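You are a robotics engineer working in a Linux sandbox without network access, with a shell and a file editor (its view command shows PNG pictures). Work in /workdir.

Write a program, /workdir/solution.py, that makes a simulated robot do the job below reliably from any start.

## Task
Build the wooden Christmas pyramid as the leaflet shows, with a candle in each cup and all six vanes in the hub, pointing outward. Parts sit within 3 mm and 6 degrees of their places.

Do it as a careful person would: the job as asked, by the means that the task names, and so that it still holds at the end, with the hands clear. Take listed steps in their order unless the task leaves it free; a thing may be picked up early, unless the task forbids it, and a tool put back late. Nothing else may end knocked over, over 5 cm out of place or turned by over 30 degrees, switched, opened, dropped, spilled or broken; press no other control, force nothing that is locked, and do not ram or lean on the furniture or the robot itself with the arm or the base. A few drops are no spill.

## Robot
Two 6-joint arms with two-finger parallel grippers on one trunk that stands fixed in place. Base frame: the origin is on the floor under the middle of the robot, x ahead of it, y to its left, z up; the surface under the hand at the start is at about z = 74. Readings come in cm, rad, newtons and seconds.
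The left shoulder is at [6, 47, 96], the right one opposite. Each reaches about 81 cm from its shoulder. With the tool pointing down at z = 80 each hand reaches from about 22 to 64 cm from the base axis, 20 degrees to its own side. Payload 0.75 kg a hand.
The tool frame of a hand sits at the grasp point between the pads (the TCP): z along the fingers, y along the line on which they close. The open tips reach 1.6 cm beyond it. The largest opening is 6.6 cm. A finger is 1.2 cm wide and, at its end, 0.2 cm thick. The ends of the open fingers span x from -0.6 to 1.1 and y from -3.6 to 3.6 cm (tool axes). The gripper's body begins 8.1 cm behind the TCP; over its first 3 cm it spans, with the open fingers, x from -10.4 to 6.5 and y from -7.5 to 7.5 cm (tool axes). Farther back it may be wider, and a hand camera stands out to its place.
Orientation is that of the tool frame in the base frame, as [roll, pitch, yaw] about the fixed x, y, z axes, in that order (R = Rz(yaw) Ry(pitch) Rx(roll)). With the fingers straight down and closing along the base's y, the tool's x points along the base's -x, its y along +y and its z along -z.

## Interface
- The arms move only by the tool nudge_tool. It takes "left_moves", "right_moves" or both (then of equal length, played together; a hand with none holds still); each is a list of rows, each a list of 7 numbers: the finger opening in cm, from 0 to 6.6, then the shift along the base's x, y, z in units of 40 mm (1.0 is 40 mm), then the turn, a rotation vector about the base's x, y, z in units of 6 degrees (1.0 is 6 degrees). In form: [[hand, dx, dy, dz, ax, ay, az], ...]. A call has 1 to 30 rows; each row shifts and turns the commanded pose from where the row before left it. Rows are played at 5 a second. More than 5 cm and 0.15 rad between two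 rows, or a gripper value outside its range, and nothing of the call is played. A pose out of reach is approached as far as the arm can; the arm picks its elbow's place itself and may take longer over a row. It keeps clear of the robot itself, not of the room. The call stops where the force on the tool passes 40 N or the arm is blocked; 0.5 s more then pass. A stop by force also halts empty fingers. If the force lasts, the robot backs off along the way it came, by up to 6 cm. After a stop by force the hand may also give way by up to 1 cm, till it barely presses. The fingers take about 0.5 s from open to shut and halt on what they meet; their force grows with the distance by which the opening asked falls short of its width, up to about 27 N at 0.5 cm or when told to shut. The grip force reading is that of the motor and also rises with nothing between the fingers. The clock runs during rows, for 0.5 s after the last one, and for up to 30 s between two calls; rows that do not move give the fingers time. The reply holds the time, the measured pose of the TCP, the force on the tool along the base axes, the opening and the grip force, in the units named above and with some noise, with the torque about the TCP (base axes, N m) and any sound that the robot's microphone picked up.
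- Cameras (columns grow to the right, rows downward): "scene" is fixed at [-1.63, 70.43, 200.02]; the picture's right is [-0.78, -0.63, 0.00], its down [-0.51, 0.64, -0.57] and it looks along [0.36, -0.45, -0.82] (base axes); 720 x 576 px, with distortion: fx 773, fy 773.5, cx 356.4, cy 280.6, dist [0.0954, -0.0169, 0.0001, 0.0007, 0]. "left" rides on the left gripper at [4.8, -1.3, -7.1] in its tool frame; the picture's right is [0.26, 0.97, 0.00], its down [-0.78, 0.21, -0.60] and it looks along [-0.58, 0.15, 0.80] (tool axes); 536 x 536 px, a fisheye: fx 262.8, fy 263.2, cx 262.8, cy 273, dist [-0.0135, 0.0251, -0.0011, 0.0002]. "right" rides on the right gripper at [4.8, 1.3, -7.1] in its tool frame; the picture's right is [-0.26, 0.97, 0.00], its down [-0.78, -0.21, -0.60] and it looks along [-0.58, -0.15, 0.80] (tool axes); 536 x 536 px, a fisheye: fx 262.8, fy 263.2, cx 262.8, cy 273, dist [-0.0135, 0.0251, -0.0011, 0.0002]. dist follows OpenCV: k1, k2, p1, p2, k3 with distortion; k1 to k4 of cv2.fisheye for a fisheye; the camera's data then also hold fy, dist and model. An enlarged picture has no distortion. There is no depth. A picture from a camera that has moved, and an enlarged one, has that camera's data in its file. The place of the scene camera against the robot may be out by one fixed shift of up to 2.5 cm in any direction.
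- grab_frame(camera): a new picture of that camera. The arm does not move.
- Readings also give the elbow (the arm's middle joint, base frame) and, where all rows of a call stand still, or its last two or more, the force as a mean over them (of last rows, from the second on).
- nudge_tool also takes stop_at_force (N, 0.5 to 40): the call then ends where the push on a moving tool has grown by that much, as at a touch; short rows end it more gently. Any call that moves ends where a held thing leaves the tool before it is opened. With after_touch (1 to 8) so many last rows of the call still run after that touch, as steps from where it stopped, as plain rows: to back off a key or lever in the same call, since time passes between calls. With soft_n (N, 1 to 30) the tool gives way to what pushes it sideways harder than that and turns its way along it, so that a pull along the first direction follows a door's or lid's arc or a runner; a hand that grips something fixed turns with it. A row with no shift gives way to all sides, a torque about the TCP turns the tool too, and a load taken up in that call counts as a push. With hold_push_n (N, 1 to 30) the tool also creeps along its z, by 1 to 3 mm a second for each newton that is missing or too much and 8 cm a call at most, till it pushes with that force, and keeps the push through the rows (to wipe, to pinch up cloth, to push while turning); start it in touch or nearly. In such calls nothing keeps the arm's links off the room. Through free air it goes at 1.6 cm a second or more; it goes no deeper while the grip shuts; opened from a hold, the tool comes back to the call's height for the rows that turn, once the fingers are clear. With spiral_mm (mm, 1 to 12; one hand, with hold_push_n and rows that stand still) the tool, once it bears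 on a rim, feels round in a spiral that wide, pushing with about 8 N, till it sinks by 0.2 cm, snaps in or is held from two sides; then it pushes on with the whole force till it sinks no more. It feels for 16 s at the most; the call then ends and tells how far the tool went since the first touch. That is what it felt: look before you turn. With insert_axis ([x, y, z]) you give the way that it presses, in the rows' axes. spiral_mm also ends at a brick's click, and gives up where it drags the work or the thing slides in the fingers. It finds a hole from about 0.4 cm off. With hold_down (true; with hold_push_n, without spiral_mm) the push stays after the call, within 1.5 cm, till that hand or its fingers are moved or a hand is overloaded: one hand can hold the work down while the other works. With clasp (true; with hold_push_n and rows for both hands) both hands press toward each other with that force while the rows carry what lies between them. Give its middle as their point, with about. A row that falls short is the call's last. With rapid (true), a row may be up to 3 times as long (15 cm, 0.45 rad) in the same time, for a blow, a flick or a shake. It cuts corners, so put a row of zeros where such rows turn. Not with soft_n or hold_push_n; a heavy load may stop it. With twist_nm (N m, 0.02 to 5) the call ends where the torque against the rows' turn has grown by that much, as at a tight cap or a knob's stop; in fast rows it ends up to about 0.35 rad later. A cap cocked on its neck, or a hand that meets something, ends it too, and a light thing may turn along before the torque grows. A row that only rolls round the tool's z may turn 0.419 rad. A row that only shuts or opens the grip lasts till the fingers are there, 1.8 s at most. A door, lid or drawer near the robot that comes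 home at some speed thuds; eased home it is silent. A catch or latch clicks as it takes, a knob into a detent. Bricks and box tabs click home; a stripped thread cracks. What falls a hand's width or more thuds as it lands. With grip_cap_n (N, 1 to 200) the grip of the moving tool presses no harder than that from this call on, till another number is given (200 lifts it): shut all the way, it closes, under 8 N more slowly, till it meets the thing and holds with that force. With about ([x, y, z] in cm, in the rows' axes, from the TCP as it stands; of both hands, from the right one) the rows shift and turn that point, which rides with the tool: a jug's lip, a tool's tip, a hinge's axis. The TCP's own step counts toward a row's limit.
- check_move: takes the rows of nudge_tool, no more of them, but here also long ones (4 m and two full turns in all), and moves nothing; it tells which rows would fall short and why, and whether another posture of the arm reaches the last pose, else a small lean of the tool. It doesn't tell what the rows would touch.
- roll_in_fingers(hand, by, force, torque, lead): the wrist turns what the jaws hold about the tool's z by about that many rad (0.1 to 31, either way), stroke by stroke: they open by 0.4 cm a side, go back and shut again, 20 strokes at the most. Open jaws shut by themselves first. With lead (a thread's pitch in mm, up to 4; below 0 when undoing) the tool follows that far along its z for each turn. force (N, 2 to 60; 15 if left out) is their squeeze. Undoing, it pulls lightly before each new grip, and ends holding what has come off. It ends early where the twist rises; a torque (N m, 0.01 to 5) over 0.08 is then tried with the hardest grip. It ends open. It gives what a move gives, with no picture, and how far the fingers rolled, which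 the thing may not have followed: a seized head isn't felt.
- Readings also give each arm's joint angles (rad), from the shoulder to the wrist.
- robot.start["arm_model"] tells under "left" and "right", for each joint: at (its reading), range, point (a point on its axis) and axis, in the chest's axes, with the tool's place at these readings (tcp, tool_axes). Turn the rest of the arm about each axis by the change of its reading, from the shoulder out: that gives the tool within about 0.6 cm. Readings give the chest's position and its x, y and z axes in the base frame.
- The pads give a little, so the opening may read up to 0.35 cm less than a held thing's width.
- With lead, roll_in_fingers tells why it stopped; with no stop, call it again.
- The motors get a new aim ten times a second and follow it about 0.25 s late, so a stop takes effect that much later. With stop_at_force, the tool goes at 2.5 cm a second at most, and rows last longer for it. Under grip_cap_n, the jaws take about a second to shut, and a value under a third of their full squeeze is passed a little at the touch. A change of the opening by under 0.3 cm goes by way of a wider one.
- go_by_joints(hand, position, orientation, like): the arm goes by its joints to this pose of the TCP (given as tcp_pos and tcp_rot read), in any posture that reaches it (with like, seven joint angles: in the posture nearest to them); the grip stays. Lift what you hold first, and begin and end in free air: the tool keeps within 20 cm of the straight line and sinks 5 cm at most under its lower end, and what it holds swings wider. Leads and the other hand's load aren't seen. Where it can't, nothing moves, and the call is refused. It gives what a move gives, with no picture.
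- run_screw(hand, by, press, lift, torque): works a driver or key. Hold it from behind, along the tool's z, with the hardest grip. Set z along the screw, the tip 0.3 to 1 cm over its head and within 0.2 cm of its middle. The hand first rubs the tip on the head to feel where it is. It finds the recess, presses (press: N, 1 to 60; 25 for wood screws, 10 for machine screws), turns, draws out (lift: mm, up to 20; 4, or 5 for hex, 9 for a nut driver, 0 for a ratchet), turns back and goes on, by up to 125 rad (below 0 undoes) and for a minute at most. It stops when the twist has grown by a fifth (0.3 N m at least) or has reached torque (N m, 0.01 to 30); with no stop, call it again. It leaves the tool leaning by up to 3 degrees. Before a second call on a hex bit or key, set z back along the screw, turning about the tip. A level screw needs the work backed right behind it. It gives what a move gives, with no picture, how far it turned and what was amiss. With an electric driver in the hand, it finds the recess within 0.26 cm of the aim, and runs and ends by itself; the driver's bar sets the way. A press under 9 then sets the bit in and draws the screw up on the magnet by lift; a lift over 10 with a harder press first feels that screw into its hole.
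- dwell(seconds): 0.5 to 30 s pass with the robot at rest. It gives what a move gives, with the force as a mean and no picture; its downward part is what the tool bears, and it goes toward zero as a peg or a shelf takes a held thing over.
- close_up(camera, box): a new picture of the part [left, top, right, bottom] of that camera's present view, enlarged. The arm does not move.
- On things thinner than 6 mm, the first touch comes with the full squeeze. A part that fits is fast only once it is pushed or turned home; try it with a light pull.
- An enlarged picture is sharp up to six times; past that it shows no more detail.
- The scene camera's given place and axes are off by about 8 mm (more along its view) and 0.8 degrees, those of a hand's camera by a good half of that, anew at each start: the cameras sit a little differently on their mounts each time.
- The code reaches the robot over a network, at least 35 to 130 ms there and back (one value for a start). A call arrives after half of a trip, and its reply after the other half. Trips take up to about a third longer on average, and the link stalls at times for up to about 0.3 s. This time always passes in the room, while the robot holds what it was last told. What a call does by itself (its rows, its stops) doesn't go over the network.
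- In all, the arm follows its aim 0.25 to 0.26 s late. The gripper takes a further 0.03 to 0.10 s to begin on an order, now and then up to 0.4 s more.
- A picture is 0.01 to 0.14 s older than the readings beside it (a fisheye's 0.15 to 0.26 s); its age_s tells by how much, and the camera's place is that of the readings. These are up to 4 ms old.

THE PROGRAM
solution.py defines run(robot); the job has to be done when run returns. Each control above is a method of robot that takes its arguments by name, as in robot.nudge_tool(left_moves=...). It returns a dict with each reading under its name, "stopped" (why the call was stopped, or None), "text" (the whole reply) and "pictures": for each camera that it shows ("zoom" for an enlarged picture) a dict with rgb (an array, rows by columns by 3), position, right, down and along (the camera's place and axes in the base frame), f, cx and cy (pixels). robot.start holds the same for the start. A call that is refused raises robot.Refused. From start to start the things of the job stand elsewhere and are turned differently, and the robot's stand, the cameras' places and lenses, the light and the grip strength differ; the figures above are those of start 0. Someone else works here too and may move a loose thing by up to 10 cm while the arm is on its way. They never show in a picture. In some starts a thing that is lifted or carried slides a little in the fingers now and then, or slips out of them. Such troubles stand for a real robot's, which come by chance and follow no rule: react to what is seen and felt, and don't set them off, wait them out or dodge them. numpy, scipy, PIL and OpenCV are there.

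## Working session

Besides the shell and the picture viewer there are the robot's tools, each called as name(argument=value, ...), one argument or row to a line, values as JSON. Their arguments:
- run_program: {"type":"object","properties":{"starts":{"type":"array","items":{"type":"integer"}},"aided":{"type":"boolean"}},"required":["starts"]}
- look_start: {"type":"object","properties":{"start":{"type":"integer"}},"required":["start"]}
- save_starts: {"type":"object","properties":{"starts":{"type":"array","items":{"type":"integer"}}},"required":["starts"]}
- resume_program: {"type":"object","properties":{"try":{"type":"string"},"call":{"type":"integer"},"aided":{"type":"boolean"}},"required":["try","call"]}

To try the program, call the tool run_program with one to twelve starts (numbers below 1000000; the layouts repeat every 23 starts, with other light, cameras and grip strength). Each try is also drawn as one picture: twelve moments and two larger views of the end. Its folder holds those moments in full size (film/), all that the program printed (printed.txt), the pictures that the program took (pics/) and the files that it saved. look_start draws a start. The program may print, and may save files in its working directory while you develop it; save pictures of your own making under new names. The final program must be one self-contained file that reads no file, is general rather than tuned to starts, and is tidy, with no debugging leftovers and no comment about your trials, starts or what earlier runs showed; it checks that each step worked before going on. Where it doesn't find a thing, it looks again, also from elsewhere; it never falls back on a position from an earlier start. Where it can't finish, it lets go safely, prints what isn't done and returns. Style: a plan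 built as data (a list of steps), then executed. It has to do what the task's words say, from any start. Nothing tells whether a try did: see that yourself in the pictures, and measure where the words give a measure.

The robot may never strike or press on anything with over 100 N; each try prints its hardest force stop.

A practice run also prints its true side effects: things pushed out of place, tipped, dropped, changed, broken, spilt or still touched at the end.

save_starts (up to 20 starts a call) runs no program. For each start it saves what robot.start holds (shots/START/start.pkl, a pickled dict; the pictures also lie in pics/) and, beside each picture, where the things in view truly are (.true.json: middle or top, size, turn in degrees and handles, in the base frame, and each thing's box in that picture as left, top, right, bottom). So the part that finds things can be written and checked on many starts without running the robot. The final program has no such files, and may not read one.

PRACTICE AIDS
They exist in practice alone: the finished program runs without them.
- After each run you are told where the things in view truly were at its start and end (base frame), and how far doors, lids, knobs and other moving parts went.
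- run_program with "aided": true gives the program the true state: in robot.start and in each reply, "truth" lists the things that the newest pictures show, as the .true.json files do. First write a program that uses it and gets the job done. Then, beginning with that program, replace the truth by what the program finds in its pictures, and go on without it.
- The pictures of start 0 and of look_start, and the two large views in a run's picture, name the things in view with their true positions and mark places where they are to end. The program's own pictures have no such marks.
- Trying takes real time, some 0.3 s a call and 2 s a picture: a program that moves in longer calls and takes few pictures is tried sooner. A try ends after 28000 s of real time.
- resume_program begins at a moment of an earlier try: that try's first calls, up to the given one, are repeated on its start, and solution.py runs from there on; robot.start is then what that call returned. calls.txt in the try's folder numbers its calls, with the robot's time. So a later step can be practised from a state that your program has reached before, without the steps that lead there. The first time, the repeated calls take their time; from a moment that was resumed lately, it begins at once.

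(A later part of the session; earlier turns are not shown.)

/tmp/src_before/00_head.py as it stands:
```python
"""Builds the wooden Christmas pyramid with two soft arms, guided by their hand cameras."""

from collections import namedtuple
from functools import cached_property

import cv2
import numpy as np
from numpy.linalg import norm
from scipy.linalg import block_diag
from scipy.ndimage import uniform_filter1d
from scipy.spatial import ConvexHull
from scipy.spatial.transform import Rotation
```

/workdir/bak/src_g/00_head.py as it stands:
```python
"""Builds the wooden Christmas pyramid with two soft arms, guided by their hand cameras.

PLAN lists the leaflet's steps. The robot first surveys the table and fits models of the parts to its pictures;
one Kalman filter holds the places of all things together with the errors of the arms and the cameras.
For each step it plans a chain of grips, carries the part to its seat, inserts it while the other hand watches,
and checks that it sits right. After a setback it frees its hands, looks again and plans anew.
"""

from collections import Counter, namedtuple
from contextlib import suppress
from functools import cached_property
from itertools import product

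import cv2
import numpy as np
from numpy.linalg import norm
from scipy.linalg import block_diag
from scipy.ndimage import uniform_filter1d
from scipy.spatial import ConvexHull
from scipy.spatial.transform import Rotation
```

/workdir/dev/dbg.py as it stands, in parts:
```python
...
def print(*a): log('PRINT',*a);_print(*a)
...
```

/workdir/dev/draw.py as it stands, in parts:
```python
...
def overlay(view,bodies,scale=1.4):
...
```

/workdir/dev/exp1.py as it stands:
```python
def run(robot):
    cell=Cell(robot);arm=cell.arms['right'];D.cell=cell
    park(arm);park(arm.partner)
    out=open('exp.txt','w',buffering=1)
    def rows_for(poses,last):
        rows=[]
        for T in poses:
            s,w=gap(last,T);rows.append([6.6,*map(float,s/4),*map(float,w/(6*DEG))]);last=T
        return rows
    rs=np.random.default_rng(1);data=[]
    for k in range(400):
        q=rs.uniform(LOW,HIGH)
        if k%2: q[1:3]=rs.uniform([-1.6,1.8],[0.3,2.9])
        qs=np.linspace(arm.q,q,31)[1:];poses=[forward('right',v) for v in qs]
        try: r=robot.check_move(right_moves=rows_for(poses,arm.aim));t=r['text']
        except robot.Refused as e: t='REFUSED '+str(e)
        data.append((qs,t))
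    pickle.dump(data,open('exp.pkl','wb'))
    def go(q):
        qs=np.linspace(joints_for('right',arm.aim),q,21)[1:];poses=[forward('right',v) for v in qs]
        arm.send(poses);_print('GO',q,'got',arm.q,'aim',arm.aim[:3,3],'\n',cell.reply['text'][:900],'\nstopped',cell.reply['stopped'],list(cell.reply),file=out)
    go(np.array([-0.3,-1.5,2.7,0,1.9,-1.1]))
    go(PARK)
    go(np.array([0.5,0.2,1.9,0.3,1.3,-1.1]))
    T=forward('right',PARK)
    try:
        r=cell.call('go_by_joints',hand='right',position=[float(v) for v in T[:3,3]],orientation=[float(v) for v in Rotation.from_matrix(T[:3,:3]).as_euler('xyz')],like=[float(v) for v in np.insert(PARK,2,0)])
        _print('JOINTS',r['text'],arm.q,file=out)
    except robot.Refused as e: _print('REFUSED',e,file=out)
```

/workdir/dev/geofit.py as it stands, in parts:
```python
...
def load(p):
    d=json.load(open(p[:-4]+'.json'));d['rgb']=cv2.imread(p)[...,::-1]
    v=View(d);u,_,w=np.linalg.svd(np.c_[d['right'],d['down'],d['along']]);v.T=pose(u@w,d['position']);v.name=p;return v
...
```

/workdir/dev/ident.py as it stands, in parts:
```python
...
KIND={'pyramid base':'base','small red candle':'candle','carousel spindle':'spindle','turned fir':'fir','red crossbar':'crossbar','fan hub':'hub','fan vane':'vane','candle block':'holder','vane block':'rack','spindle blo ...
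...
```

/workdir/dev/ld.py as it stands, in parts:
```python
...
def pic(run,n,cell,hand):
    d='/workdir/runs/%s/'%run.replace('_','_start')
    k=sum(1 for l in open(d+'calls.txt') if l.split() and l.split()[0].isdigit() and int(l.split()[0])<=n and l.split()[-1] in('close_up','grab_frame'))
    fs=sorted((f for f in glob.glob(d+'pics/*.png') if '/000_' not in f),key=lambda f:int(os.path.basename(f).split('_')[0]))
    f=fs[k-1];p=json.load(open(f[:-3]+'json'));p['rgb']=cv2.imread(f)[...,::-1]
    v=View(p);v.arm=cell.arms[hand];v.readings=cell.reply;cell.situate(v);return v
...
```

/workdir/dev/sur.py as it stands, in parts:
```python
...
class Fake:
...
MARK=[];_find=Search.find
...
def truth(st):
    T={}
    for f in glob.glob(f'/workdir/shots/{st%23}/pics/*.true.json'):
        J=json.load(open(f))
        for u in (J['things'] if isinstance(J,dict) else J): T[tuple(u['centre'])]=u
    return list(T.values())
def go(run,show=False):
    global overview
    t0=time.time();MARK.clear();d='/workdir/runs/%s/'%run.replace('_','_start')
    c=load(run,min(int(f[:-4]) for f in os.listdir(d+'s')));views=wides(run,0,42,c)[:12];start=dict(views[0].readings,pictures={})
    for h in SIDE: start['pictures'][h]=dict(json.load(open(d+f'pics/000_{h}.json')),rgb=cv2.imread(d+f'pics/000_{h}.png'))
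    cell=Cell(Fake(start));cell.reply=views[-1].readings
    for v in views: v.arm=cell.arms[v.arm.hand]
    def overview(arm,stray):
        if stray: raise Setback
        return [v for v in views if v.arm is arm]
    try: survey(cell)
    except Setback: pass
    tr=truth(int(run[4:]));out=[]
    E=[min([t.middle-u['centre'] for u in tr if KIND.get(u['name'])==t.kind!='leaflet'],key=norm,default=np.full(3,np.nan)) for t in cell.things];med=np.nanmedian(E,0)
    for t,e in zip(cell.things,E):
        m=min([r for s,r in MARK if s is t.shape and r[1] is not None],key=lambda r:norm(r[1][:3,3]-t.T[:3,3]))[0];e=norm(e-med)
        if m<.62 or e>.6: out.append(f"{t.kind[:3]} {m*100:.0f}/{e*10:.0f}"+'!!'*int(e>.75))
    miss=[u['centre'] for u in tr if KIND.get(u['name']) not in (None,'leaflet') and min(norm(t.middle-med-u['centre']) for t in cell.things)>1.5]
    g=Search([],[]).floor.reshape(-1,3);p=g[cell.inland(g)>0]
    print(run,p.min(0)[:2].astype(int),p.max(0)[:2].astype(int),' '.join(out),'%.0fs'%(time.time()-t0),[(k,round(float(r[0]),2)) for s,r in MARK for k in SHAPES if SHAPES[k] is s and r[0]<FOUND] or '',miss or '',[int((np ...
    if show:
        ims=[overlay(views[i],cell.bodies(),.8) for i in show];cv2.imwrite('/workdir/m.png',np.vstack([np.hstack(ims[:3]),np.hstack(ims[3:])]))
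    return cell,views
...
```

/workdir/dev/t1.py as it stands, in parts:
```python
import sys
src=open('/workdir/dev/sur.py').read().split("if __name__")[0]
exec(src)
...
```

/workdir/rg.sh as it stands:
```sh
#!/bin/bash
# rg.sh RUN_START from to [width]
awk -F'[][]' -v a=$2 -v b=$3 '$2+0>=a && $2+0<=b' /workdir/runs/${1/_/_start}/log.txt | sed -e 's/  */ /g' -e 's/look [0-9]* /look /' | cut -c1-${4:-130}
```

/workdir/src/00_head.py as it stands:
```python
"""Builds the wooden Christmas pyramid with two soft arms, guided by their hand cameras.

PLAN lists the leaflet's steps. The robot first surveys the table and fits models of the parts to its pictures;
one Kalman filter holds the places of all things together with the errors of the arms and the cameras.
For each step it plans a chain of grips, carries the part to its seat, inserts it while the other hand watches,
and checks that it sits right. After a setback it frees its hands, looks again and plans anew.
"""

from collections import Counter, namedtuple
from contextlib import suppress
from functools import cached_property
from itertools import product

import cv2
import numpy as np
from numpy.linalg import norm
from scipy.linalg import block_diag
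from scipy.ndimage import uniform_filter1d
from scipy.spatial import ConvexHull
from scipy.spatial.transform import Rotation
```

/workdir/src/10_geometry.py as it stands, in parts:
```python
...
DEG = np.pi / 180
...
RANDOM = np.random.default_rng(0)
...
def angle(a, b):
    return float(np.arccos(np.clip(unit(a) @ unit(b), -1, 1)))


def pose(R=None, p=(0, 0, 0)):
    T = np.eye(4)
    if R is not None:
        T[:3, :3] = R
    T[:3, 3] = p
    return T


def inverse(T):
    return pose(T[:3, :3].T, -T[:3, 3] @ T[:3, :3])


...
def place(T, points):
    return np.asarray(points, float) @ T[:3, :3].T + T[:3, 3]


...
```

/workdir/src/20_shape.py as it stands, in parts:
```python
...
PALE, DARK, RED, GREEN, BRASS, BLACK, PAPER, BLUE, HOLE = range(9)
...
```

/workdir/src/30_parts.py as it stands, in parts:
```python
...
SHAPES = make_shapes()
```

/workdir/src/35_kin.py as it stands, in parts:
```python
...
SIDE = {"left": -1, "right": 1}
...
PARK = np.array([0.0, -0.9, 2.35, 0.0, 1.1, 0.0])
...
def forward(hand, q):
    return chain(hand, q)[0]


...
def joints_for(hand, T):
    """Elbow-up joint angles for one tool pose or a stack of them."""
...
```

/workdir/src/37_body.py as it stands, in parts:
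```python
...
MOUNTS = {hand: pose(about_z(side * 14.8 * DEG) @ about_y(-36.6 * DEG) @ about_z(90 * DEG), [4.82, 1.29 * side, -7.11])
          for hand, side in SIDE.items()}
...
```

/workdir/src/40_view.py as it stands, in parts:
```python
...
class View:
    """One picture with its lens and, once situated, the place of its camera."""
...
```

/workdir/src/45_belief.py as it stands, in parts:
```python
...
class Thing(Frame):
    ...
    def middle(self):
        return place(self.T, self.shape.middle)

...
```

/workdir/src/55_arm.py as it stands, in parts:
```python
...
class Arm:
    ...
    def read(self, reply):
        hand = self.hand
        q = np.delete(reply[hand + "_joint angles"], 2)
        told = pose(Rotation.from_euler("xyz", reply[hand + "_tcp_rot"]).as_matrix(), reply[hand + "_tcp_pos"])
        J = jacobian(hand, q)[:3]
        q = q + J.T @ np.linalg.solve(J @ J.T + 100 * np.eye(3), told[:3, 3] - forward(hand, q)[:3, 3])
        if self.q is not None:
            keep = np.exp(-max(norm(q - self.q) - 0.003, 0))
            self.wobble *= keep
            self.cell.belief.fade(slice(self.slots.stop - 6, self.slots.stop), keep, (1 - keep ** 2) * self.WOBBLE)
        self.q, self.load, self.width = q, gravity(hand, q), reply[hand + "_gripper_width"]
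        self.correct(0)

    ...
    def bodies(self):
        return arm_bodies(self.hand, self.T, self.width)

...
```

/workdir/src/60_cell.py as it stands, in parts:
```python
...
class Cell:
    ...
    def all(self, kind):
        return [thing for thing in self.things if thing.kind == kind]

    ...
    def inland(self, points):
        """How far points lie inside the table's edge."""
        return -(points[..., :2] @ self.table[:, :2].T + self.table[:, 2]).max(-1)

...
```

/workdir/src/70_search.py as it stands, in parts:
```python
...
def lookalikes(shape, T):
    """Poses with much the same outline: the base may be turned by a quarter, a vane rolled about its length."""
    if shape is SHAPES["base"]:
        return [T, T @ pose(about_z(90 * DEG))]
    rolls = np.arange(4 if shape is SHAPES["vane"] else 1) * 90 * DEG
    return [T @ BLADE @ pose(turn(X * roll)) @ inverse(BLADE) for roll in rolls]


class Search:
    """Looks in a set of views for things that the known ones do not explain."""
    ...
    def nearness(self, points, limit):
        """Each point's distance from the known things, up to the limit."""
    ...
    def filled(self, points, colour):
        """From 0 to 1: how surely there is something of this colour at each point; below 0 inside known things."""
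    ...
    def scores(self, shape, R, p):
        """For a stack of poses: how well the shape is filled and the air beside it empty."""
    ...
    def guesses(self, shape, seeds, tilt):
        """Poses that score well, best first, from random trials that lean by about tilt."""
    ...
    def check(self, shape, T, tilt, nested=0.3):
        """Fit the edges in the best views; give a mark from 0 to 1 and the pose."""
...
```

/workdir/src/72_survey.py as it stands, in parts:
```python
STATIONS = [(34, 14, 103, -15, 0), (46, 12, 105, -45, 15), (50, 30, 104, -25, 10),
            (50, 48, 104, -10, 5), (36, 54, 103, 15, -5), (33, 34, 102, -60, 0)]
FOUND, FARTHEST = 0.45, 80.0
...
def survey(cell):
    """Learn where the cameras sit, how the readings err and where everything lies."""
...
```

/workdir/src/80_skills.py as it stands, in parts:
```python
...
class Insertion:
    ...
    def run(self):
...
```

```bash
cd /workdir && ./rg.sh 032_125 40 110 200
```

```text
[40] look r bas:65/4.4mm/0.3d bas:71/1.6mm/0.1d lea:97/1.6mm/0.1d cro:60/0.2mm/0.0d rac:74/1.1mm/0.1d hub:79/0.8mm/0.1d sta:86/1.6mm/0.1d van:71/0.6mm/0.2d van:80/0.6mm/0.2d van:74/0.8mm/0.2d van:87/0
[40] == missing []
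[40] == pick candle left w 1.4 tilt 10 skew 0 q [ 0.13 0.15 2.34 0.28 0.58 -1.19] t 66.6 real 66 cpu 13
[44] look l can:94/1.1mm/0.8d
[46] look l bas:71/1.4mm/0.2d lea:100/0.3mm/0.1d cro:95/0.2mm/0.0d spi:88/0.2mm/0.0d hol:92/0.4mm/0.1d can:89/1.3mm/0.7d can:81/0.2mm/0.1d can:93/0.4mm/0.2d can:100/0.6mm/0.2d hub:68/0.1mm/0.0d sta:98
[49] look l can:92/1.3mm/0.1d
[52] look l can:95/1.1mm/0.2d
[53] went [ 2.1 -2.9 -20.4] miss [-0. -0.3 0.1] F [ 0.7 -0.2 1.6]
[54] jaws l 0 1.25 moved [-0.24 -0.16 -0.52] [2.2 0.6 2.8]
[57] look l can:91/1.8mm/0.8d
[57] -> candle est [35.73 40.16 82.07] tilt 1 TRUE [36.1, 39.8, 81.9] yaw -93.0 tilt 0
[57] == lay candle left w 1.4 tilt 9 skew 0 q [ 1. 0.65 1.48 0. 0.85 -0.04] t 101.9 real 90 cpu 14
[60] look l bas:86/0.7mm/0.1d can:93/0.3mm/0.0d van:54/0.9mm/0.2d van:94/0.5mm/0.1d van:63/1.2mm/0.2d van:83/0.8mm/0.2d
[62] look l can:92/0.4mm/0.2d
[64] went [ 0.9 0.3 -2.8] miss [-1.5 -1.1 -0.7] F [ 1.8 -1. 0.8]
[65] went [-0.5 -0.9 -2.5] miss [-0.9 -0.1 -1. ] F [-2.9 4.6 2.2]
[66] went [-0.2 -0.4 -2.8] miss [-0.7 0.3 -0.7] F [-1.7 1.2 2.6]
[67] went [ 0.2 -0.5 -0.1] miss [-0.9 0.8 -3.4] F [1.1 0.3 5.7]
[68] went [ 0.3 -0.6 -0. ] miss [-1.2 1.4 -3.5] F [-1.9 3.6 5.1]
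[68] lower 1.03 -> 0.21 (-0.50) False
[70] jaws l 1.75 1.77 moved [-0.89 0.54 -0.08] [-0.4 -0.1 -1. ]
[73] look l can:82/1.3mm/0.1d
[73] -> candle est [33.83 3.49 77.6 ] tilt 0 TRUE [34.0, 3.2, 77.6] yaw -89.0 tilt 0
[73] == pick candle right w 1.4 tilt 60 skew 0 q [ 0.79 0.82 1.57 1.53 0.86 -2.23] t 123.6 real 111 cpu 15
[77] look r can:90/3.1mm/0.5d
[79] look r bas:80/1.4mm/0.3d lea:96/0.3mm/0.2d fir:82/0.7mm/0.1d cro:79/0.2mm/0.0d spi:60/0.8mm/0.2d hol:74/0.3mm/0.1d can:65/0.4mm/0.2d can:93/0.3mm/0.0d can:40/0.0mm/0.0d can:61/0.2mm/0.2d sta:88/0
[82] look r can:99/0.6mm/0.0d
[85] look r can:99/0.3mm/0.0d
[86] went [ -4.7 17.7 -11.2] miss [-1.2 -0. -1. ] F [-3.8 -4.4 3.1]
[88] settle 2 [-0.42 0.45 0.48]
[89] jaws r 0 1.22 moved [0.07 0.16 0.32] [-0.7 -1.7 -0.9]
[92] look r can:97/0.5mm/1.2d
[92] -> candle est [33.8 3.5 81.02] tilt 1 TRUE [33.9, 3.3, 81.0] yaw -88.0 tilt 0
[92] == seat candle right w 1.4 tilt 59 skew 0 q [ 0.64 1.13 0.81 1.03 0.42 -1.22] t 153.6 real 136 cpu 15
[95] look r bas:85/1.4mm/0.1d
[97] look r bas:82/0.2mm/0.0d lea:98/0.6mm/0.1d cro:74/0.1mm/0.0d spi:60/0.5mm/0.1d hol:73/0.6mm/0.1d can:100/0.7mm/0.0d can:95/0.2mm/0.3d sta:78/0.2mm/0.0d
[100] settle 1 [-0.76 0.45 -1.11]
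[102] look r bas:88/0.7mm/0.1d can:96/0.1mm/0.3d
[104] look l bas:94/0.6mm/0.1d can:96/0.5mm/1.7d
[105] settle 1 [ 0.55 -1.2 -0.08]
[107] look r bas:88/0.3mm/0.0d can:95/0.0mm/0.1d
[109] look l bas:96/0.1mm/0.0d can:96/0.2mm/0.2d
```

```bash
cd /workdir && grep -n RANDOM src/00_head.py src/10_geometry.py; cat > dev/sur2.py <<'E'
__name__='x';exec(open('/workdir/dev/sur.py').read())
_wides=wides
def survey_views(run):
    """Survey views of a clean run, with tool poses recovered from the cameras' stated places."""
    d='/workdir/runs/%s/'%run.replace('_','_start')
    fs=sorted((f for f in glob.glob(d+'pics/*.png') if '/000_' not in f),key=lambda f:int(os.path.basename(f).split('_')[0]))[:12]
    V=[]
    for f in fs:
        p=json.load(open(f[:-3]+'json'));p['rgb']=cv2.imread(f)[...,::-1];h='left' if 'left' in os.path.basename(f) else 'right'
        C=pose(Rotation.from_matrix(np.c_[p['right'],p['down'],p['along']]).as_matrix(),p['position']);r={}
        for g in SIDE:
            T=C@inverse(MOUNTS[h]) if g==h else forward(g,PARK)
            r.update({g+'_joint angles':np.insert(joints_for(g,T),2,0),g+'_tcp_pos':T[:3,3],g+'_tcp_rot':Rotation.from_matrix(T[:3,:3]).as_euler('xyz'),g+'_gripper_width':6.6})
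        v=View(p);v.readings=r;v.hand=h;V.append(v)
    return d,V
def go(run,seed=None,show=None,quiet=False):
    global overview,RANDOM
    if seed is not None: RANDOM=np.random.default_rng(seed)
    t0=time.time();MARK.clear();d,views=survey_views(run);start=dict(views[0].readings,pictures={})
    for h in SIDE: start['pictures'][h]=dict(json.load(open(d+f'pics/000_{h}.json')),rgb=cv2.imread(d+f'pics/000_{h}.png'))
    cell=Cell(Fake(start));cell.reply=views[-1].readings
    for v in views: v.arm=cell.arms[v.hand]
    def overview(arm,stray):
        if stray: raise Setback
        for _ in STATIONS: RANDOM.uniform(-1,1,5)
        return [v for v in views if v.arm is arm]
    try: survey(cell)
    except Setback: pass
    tr=truth(int(run[4:]));out=[]
    E=[min([t.middle-u['centre'] for u in tr if KIND.get(u['name'])==t.kind!='leaflet'],key=norm,default=np.full(3,np.nan)) for t in cell.things];med=np.nanmedian(E,0)
    for t,e in zip(cell.things,E):
        m=min([r for s,r in MARK if s is t.shape and r[1] is not None],key=lambda r:norm(r[1][:3,3]-t.T[:3,3]))[0];e=norm(e-med)
        if m<.55 or e>.75: out.append(f"{t.kind[:3]} {m*100:.0f}/{e*10:.0f}"+f'!!{t.middle.round()}'*int(e>.75))
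    miss=[u['centre'] for u in tr if KIND.get(u['name']) not in (None,'leaflet') and min(norm(t.middle-med-u['centre']) for t in cell.things)>1.5]
    g=Search([],[]).floor.reshape(-1,3);p=g[cell.inland(g)>0]
    if not quiet or miss or out: print(run,seed,p.min(0)[:2].astype(int),p.max(0)[:2].astype(int),' '.join(out),'%.0fs'%(time.time()-t0),[(k,round(float(r[0]),2)) for s,r in MARK for k in SHAPES if SHAPES[k] is s and r[0]<FOUND] or '',miss or '',flush=True)
    if show:
        ims=[overlay(views[i],cell.bodies(),.8) for i in show];cv2.imwrite('/workdir/m.png',np.vstack([np.hstack(ims[:3]),np.hstack(ims[3:])]))
    return cell,views
if 'sur2' in sys.argv[0]:
    for st in sys.argv[2:]:
        for seed in eval(sys.argv[1]): go(st,seed,quiet=len(sys.argv)>3)
E
(python3 dev/sur2.py '[None,1,2,3,4,5]' 030_125 & python3 dev/sur2.py '[None,1,2]' 030_115; wait) 2>&1 | cut -c1-200
```

```text
src/10_geometry.py:6:RANDOM = np.random.default_rng(0)
030_125 None [ 30 -52] [101  75]  12s  
030_115 None [ 30 -57] [100  69] van 75/271!![ 84. -20.  76.] 16s  [[31.7, -28.4, 75.9]]
030_125 1 [ 30 -52] [101  75]  10s  
030_115 1 [ 30 -57] [100  69]  13s  
030_125 2 [ 30 -52] [101  75]  9s  
030_125 3 [ 30 -52] [101  75]  9s  
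030_115 2 [ 30 -57] [100  69] van 63/214!![ 79. -21.  76.] 14s  [[31.7, -28.4, 75.9]]
030_125 4 [ 30 -52] [101  75]  9s  
030_125 5 [ 30 -52] [101  75]  12s  
```

```bash
cd /workdir && (python3 dev/sur2.py 'range(6,22)' 030_125 030_125 > /tmp/o1 2>&1 &) ; cat > /tmp/a.py <<'E'
exec(open('/workdir/dev/sur2.py').read())
cell,views=go('030_115',1)
t=min(cell.all('vane'),key=lambda t:norm(t.middle-[31.7,-28.4,75.9]));T0=t.T;t.found=False
print(t.middle,[round(float(r[0]),2) for s,r in MARK])
S=Search(views,cell.bodies());sh=t.shape
print('true score',S.scores(sh,T0[None,:3,:3],T0[None,:3,3]),[round(S.check(sh,T0,0.6)[0],2) for _ in range(4)])
spots=S.floor[(cell.inland(S.floor)>1.5)&(S.floor[...,0]<80)]
spots=np.vstack([spots+0.9*Z,spots+[0.5,0.5,2.0],spots+[0.5,0,3.5]]);seeds=spots[S.filled(spots,PALE)>0.45]
print(len(seeds),(norm(seeds-t.middle,axis=1)<6).sum(),(S.nearness(seeds,4.)<4).sum(), Counter(map(tuple,(seeds[:,:2]//8*8).astype(int).tolist())))
for k in range(5):
    G_=S.guesses(sh,seeds,0.6)
    print([(place(T,sh.middle).round().astype(int).tolist(),round(float(S.scores(sh,T[None,:3,:3],T[None,:3,3])[0]),2),int(angle(T[:3,0],T0[:3,0])/DEG),round(float(max(S.check(sh,w,0.6)[0] for w in lookalikes(sh,T))),2)) for T in G_])
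L=cell.all('leaflet')[0];print(L.T)
E
python3 /tmp/a.py; python3 - <<'E'
from PIL import Image
M=Image.new('RGB',(1440,576))
for i,r in enumerate(('029_start103','029_start105')): M.paste(Image.open(f'/workdir/runs/{r}/pics/000_scene.png'),(720*i,0))
M.save('/workdir/m.png')
E
```

```text
030_115 1 [ 30 -57] [100  69]  12s  
[ 31.315 -28.505  76.035] [0.69, 0.9, 0.73, 0.91, 0.87, 0.66, 0.71, 0.84, 0.81, 0.74, 0.74, 0.82, 0.78, 0.86, 0.85, 0.81, 0.84, 0.82, 0.73]
true score [0.67] [np.float64(0.81), np.float64(0.81), np.float64(0.81), np.float64(0.81)]
27 0 9 Counter({(72, 16): 18, (32, -16): 6, (32, -24): 2, (72, -24): 1})
[([82, 19, 75], 0.45, 61, -0.64), ([79, 19, 75], 0.37, 54, -0.19), ([82, 19, 75], 0.38, 101, 0.05), ([78, 19, 75], 0.29, 123, 0.35), ([83, 16, 74], 0.27, 102, 0.35), ([81, -21, 76], 0.37, 70, 0.52), ([82, 15, 75], 0.28, 26, 0.45)]
[([81, 18, 75], 0.41, 60, 0.05), ([81, 19, 75], 0.39, 115, 0.42), ([85, 17, 75], 0.37, 144, 0.0), ([84, 19, 75], 0.35, 89, -0.29), ([82, 15, 75], 0.29, 23, 0.05), ([28, -15, 75], 0.28, 115, -0.49), ([78, -21, 76], 0.3, 129, 0.69)]
[([82, 18, 74], 0.44, 60, -0.04), ([82, 18, 75], 0.4, 127, 0.2), ([85, 17, 75], 0.39, 142, 0.3), ([78, 19, 75], 0.34, 62, 0.1), ([35, -14, 75], 0.32, 30, 0.14), ([80, 17, 74], 0.25, 89, 0.36), ([84, 20, 75], 0.29, 83, -0.18)]
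[([82, 19, 75], 0.41, 60, -0.0), ([82, 18, 75], 0.42, 120, 0.04), ([78, 19, 75], 0.34, 118, 0.23), ([79, -22, 76], 0.32, 66, 0.44), ([79, -22, 75], 0.26, 104, 0.5), ([30, -18, 75], 0.25, 39, -0.51), ([79, 16, 74], 0.21, 105, -0.17)]
[([81, 19, 75], 0.43, 57, 0.47), ([83, 17, 75], 0.4, 134, 0.23), ([79, 19, 75], 0.33, 128, 0.1), ([85, 17, 75], 0.34, 33, 0.83), ([33, -25, 76], 0.35, 144, 0.4), ([81, 16, 75], 0.26, 132, 0.1), ([79, 15, 75], 0.25, 55, 0.05)]
[[ 0.994 -0.111  0.003 71.495]
 [ 0.111  0.994  0.001 -1.926]
 [-0.003 -0.     1.    74.024]
 [ 0.     0.     0.     1.   ]]
```

View /workdir/m.png

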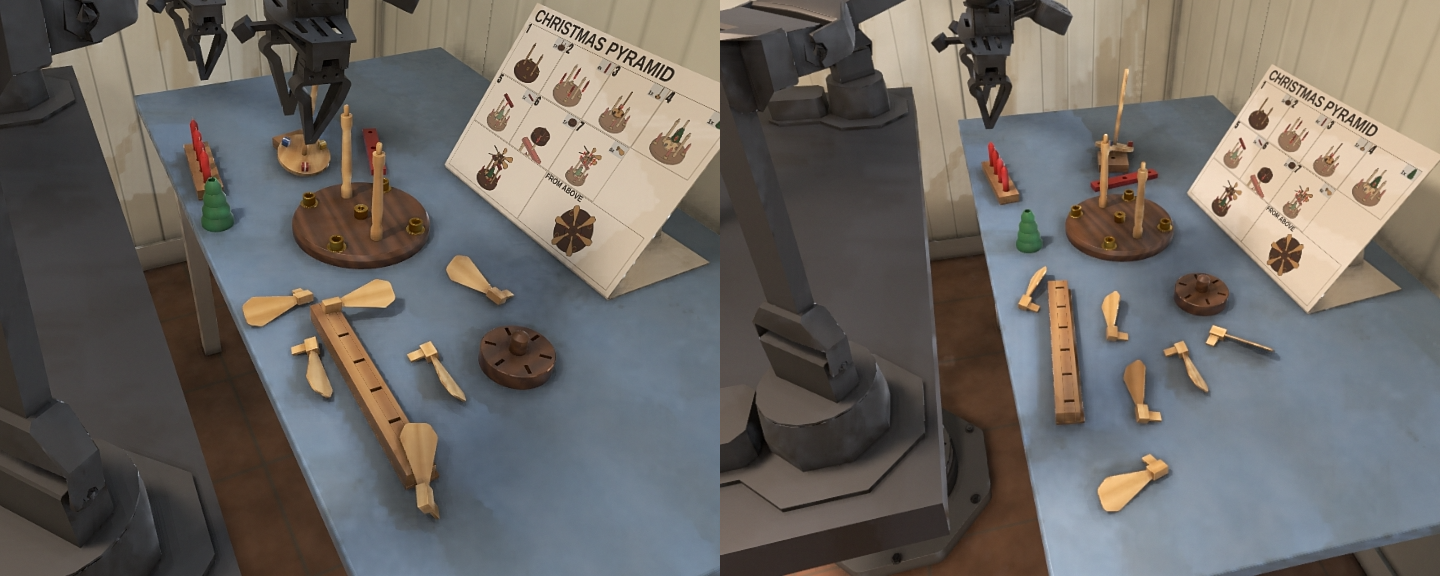

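```bash
cd /workdir && ls src bak dev && wc -l src/*.py && cat /tmp/o1 2>/dev/null | tail -40; pgrep -af python | head
```

```text
bak:
solution_030.py
src_a
src_b
src_c
src_d
src_e
src_f
src_g

dev:
chk.py
col.pkl
col.py
ctl.py
ctlan.py
dbg.py
det.py
det2.py
draw.py
drive0.py
drop.py
ed.py
exp1.py
exp2.py
fingerfit.py
fric.py
fric2.py
geofit.py
gs.py
head.py
ident.pkl
ident.py
ident2.py
kin0.py
ld.py
lib.py
mv.py
plan.py
rec.py
sur.py
sur2.py
t1.py
t2.py
t3.py
t4.py
t5.py
t6.py
t7.py
world0.pkl
world1.pkl
world12.pkl
world13.pkl
world14.pkl
world15.pkl
world16.pkl
world17.pkl
world18.pkl
world19.pkl
world2.pkl
world20.pkl
world21.pkl
world24.pkl
world25.pkl
world26.pkl
world27.pkl
world28.pkl
world3.pkl
world32.pkl
world33.pkl
world34.pkl
world37.pkl
world4.pkl
world45.pkl
world46.pkl
world52.pkl
world53.pkl
world54.pkl
world6.pkl
world7.pkl
world8.pkl

src:
00_head.py
10_geometry.py
20_shape.py
30_parts.py
32_steps.py
35_kin.py
37_body.py
40_view.py
45_belief.py
55_arm.py
60_cell.py
65_route.py
70_search.py
72_survey.py
74_grips.py
76_transfer.py
78_look.py
80_skills.py
85_shove.py
90_run.py
    21 src/00_head.py
    89 src/10_geometry.py
   178 src/20_shape.py
    62 src/30_parts.py
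    40 src/32_steps.py
    74 src/35_kin.py
    81 src/37_body.py
   120 src/40_view.py
   192 src/45_belief.py
   138 src/55_arm.py
    99 src/60_cell.py
    92 src/65_route.py
   168 src/70_search.py
   112 src/72_survey.py
    76 src/74_grips.py
   161 src/76_transfer.py
   128 src/78_look.py
   252 src/80_skills.py
   165 src/85_shove.py
   155 src/90_run.py
  2403 total
```

```bash
cd /workdir && cat src/00_head.py src/30_parts.py src/32_steps.py
```

```text
"""Builds the wooden Christmas pyramid with two soft arms, guided by their hand cameras.

PLAN lists the leaflet's steps. The robot first surveys the table and fits models of the parts to its pictures;
one Kalman filter holds the places of all things together with the errors of the arms and the cameras.
For each step it plans a chain of grips, carries the part to its seat, inserts it while the other hand watches,
and checks that it sits right. After a setback it frees its hands, looks again and plans anew.
"""

from collections import Counter, namedtuple
from contextlib import suppress
from functools import cached_property
from itertools import product

import cv2
import numpy as np
from numpy.linalg import norm
from scipy.linalg import block_diag
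from scipy.ndimage import uniform_filter1d
from scipy.spatial import ConvexHull
from scipy.spatial.transform import Rotation

# ---------------------------------------------------------------- the kit

KIT = ["base", "leaflet", "fir", "crossbar", "spindle", "rack", "holder",
       *["candle"] * 4, "hub", "stand", *["vane"] * 6]
BASE_RADIUS = 10.97
CUPS = 9.2 * ring(4, 0.5)
CUP_FLOOR, CUP_RIM = 2.2, 3.7
POST_X, POST_SHOULDER, POST_TOP = 6.4, 16.5, 18.1
SPINDLE_LENGTH, CAROUSEL_TOP = 19.8, 2.4
HUB_TOP, HUB_BORE, TAB = 2.2, 2.75, 1.9
SLOTS = [pose(turn(Z * k * 60 * DEG)) @ pose(p=[3.4, 0, HUB_TOP]) for k in range(6)]
RACK_SLOTS = [pose(turn(Z * 90 * DEG), [x, 0, 2.6]) for x in np.arange(-12.5, 13, 5)]
CANDLE_HOLES = [pose(p=[x, 0, 0.5]) for x in (-6, -2, 2, 6)]
HOMES = {"candle": ("holder", CANDLE_HOLES),
         "vane": ("rack", [slot @ pose(turn(Z * way)) for slot in RACK_SLOTS for way in (0, np.pi)])}
BLADE = pose(turn(X * 32 * DEG), [0, 0, 0.9])


def make_shapes():
    base = Shape().turned([(BASE_RADIUS, 0), (BASE_RADIUS, 1.35), (10.49, 2.2)], DARK)
    for at in CUPS:
        base.turned([(1.43, 2.24), (1.43, 2.32), (1.04, 2.32), (1.04, CUP_RIM)], BRASS, at).bore(at + CUP_RIM * Z, 0.72)
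    for x in (-POST_X, POST_X):
        base.turned([(0.89, 2.2), (0.89, 4), (0.65, 4.7), (0.85, 7), (0.65, 14), (0.89, 15), (0.89, POST_SHOULDER),
                     (0.39, POST_SHOULDER), (0.39, 17.96), (0.26, POST_TOP)], PALE, x * X)
    base.turned([(1.075, 2.2), (1.075, CUP_RIM)], BRASS).bore(CUP_RIM * Z, 0.515)
    candle = Shape().turned([(0.59, 0), (0.69, 0.12), (0.69, 6.4), (0.2, 7.2)], RED)
    spindle = Shape().turned([(0.36, 0), (0.49, 0.14), (0.49, 1.6), (4.79, 1.6), (4.79, CAROUSEL_TOP),
                              (0.49, CAROUSEL_TOP), (0.49, 19.66), (0.36, SPINDLE_LENGTH)], PALE)
    fir = Shape().turned([(2.6, 0), (2.6, 0.88), (1.98, 2), (2.2, 2), (2.2, 2.88), (1.62, 4), (1.8, 4), (1.8, 4.88),
                          (1.18, 6), (1.3, 6), (1.3, 6.88), (0.7, 8)], GREEN).bore(8 * Z, 0.56).bore(0 * Z, 0.6, -Z)
    bar = Shape().box([-8, -1.3, 0], [8, 1.3, 1.2], RED)
    for x, radius in ((-POST_X, 0.45), (0, 0.57), (POST_X, 0.45)):
        bar.bore(x * X + 1.2 * Z, radius)
    hub = Shape().turned([(4.6, 0), (4.6, 2.11), (4.5, HUB_TOP), (1.09, HUB_TOP), (1.09, 4.58), (0.4, 5.2)], DARK)
    for slot in SLOTS:
        hub.slot(slot, 1.46, 0.47)
    vane = Shape().box([-0.9, -0.585, 0], [1.5, 0.585, 1.6], PALE, 0.06)
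    vane.box([-0.7, -0.18, -TAB], [0.7, 0.18, 0], PALE, 0.05)
    half = [(1.49, 0.55), (7.39, 2.1), (8.91, 1.43), (9.2, 1.0)]
    vane.prism([(x, -y) for x, y in half] + half[::-1], -0.13, 0.13, PALE, BLADE, 0.04)
    rack = Shape().box([-14.5, -2, 0], [14.5, 2, 0.5], PALE, 0.05)
    rack.box([-14.5, -1.75, 0.5], [14.5, 1.75, 2.6], PALE, 0.05)
    for slot in RACK_SLOTS:
        rack.slot(slot, 1.55, 0.5)
    holder = Shape().box([-8.5, -2.2, 0], [8.5, 2.2, 2], PALE)
    for hole in CANDLE_HOLES:
        holder.bore(hole[:3, 3] + 1.5 * Z, 0.82)
    stand = Shape().box([-3.5, -3.5, 0], [3.5, 3.5, 2], PALE).bore(2 * Z, 0.62)
    propped = pose(turn(-Y * 61.5 * DEG), 0.2 * Z)
    leaflet = Shape().prism([(0, -21), (29.7, -21), (29.7, 21), (0, 21)], 0, 0.1, PAPER, propped)
    leaflet.skin = [skin[(skin[:, 2] < 4) & (skin[:, 5] > -0.1)] for skin in leaflet.skin]
    shapes = dict(base=base, candle=candle, spindle=spindle, fir=fir, crossbar=bar, hub=hub, vane=vane,
                  rack=rack, holder=holder, stand=stand, leaflet=leaflet)
    for part in (candle, spindle, fir, bar, hub, vane):
        part.portable = True
    spindle.rocking = vane.rocking = 0.02
    hub.play, vane.play, candle.play = np.array([0.015, 0.015, 0.04]), np.full(3, 0.015), np.full(3, 0.003)
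    return {kind: shape.done() for kind, shape in shapes.items()}


SHAPES = make_shapes()
# ---------------------------------------------------------------- the leaflet's steps

Step = namedtuple("Step", "name part host places mouths")
CUP_SEATS = [pose(p=cup + CUP_FLOOR * Z) for cup in CUPS]
PLAN = [
    *[Step(f"candle {k + 1} in a cup", "candle", "base", CUP_SEATS, [CUP_RIM - CUP_FLOOR]) for k in range(4)],
    Step("spindle in the bearing", "spindle", "base", [pose(p=CUP_FLOOR * Z)], [14.6, CUP_RIM - CUP_FLOOR]),
    Step("fir over the spindle", "fir", "base", [pose(p=(CUP_FLOOR + CAROUSEL_TOP) * Z)],
         [SPINDLE_LENGTH - CAROUSEL_TOP]),
    Step("crossbar on the posts", "crossbar", "base", [pose(p=POST_SHOULDER * Z)],
         [CUP_FLOOR + SPINDLE_LENGTH - POST_SHOULDER, POST_TOP - POST_SHOULDER]),
    Step("hub on the spindle", "hub", "base", [pose(p=(CUP_FLOOR + SPINDLE_LENGTH - HUB_BORE) * Z)], [HUB_BORE]),
    *[Step(f"vane {k + 1} in the hub", "vane", "hub", SLOTS, [TAB]) for k in range(6)],
]


class Seat(namedtuple("Seat", "host local mouths spin", defaults=[0.0])):
    """A part's place on its host, once that is turned by spin.

    The mouths are the heights above it at which the part, on its way down, enters something or goes over it.
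    """

    @property
    def T(self):
        return self.host.T @ pose(about_z(self.spin)) @ self.local

    def holds(self, thing, height=0.28, degrees=6.0):
        """Whether the thing is in this seat, and neither higher nor more tilted than that."""
        there = inverse(self.T) @ thing.T
        spin = 0 if thing.shape.round else min(angle(there[:3, 0], T[:3, 0]) for T in SYMMETRIES[thing.kind])
        engaged = norm(there[:2, 3]) < 0.8 and spin < 15 * DEG
        return engaged and -0.8 < there[2, 3] < height and angle(there[:3, 2], Z) < degrees * DEG


def free_seats(cell, step):
    taken = [thing.seat.local for thing in cell.all(step.part) if thing.seat]
    return [Seat(host, local, step.mouths) for host in cell.all(step.host) for local in step.places
            if not any(local is T for T in taken)]
```

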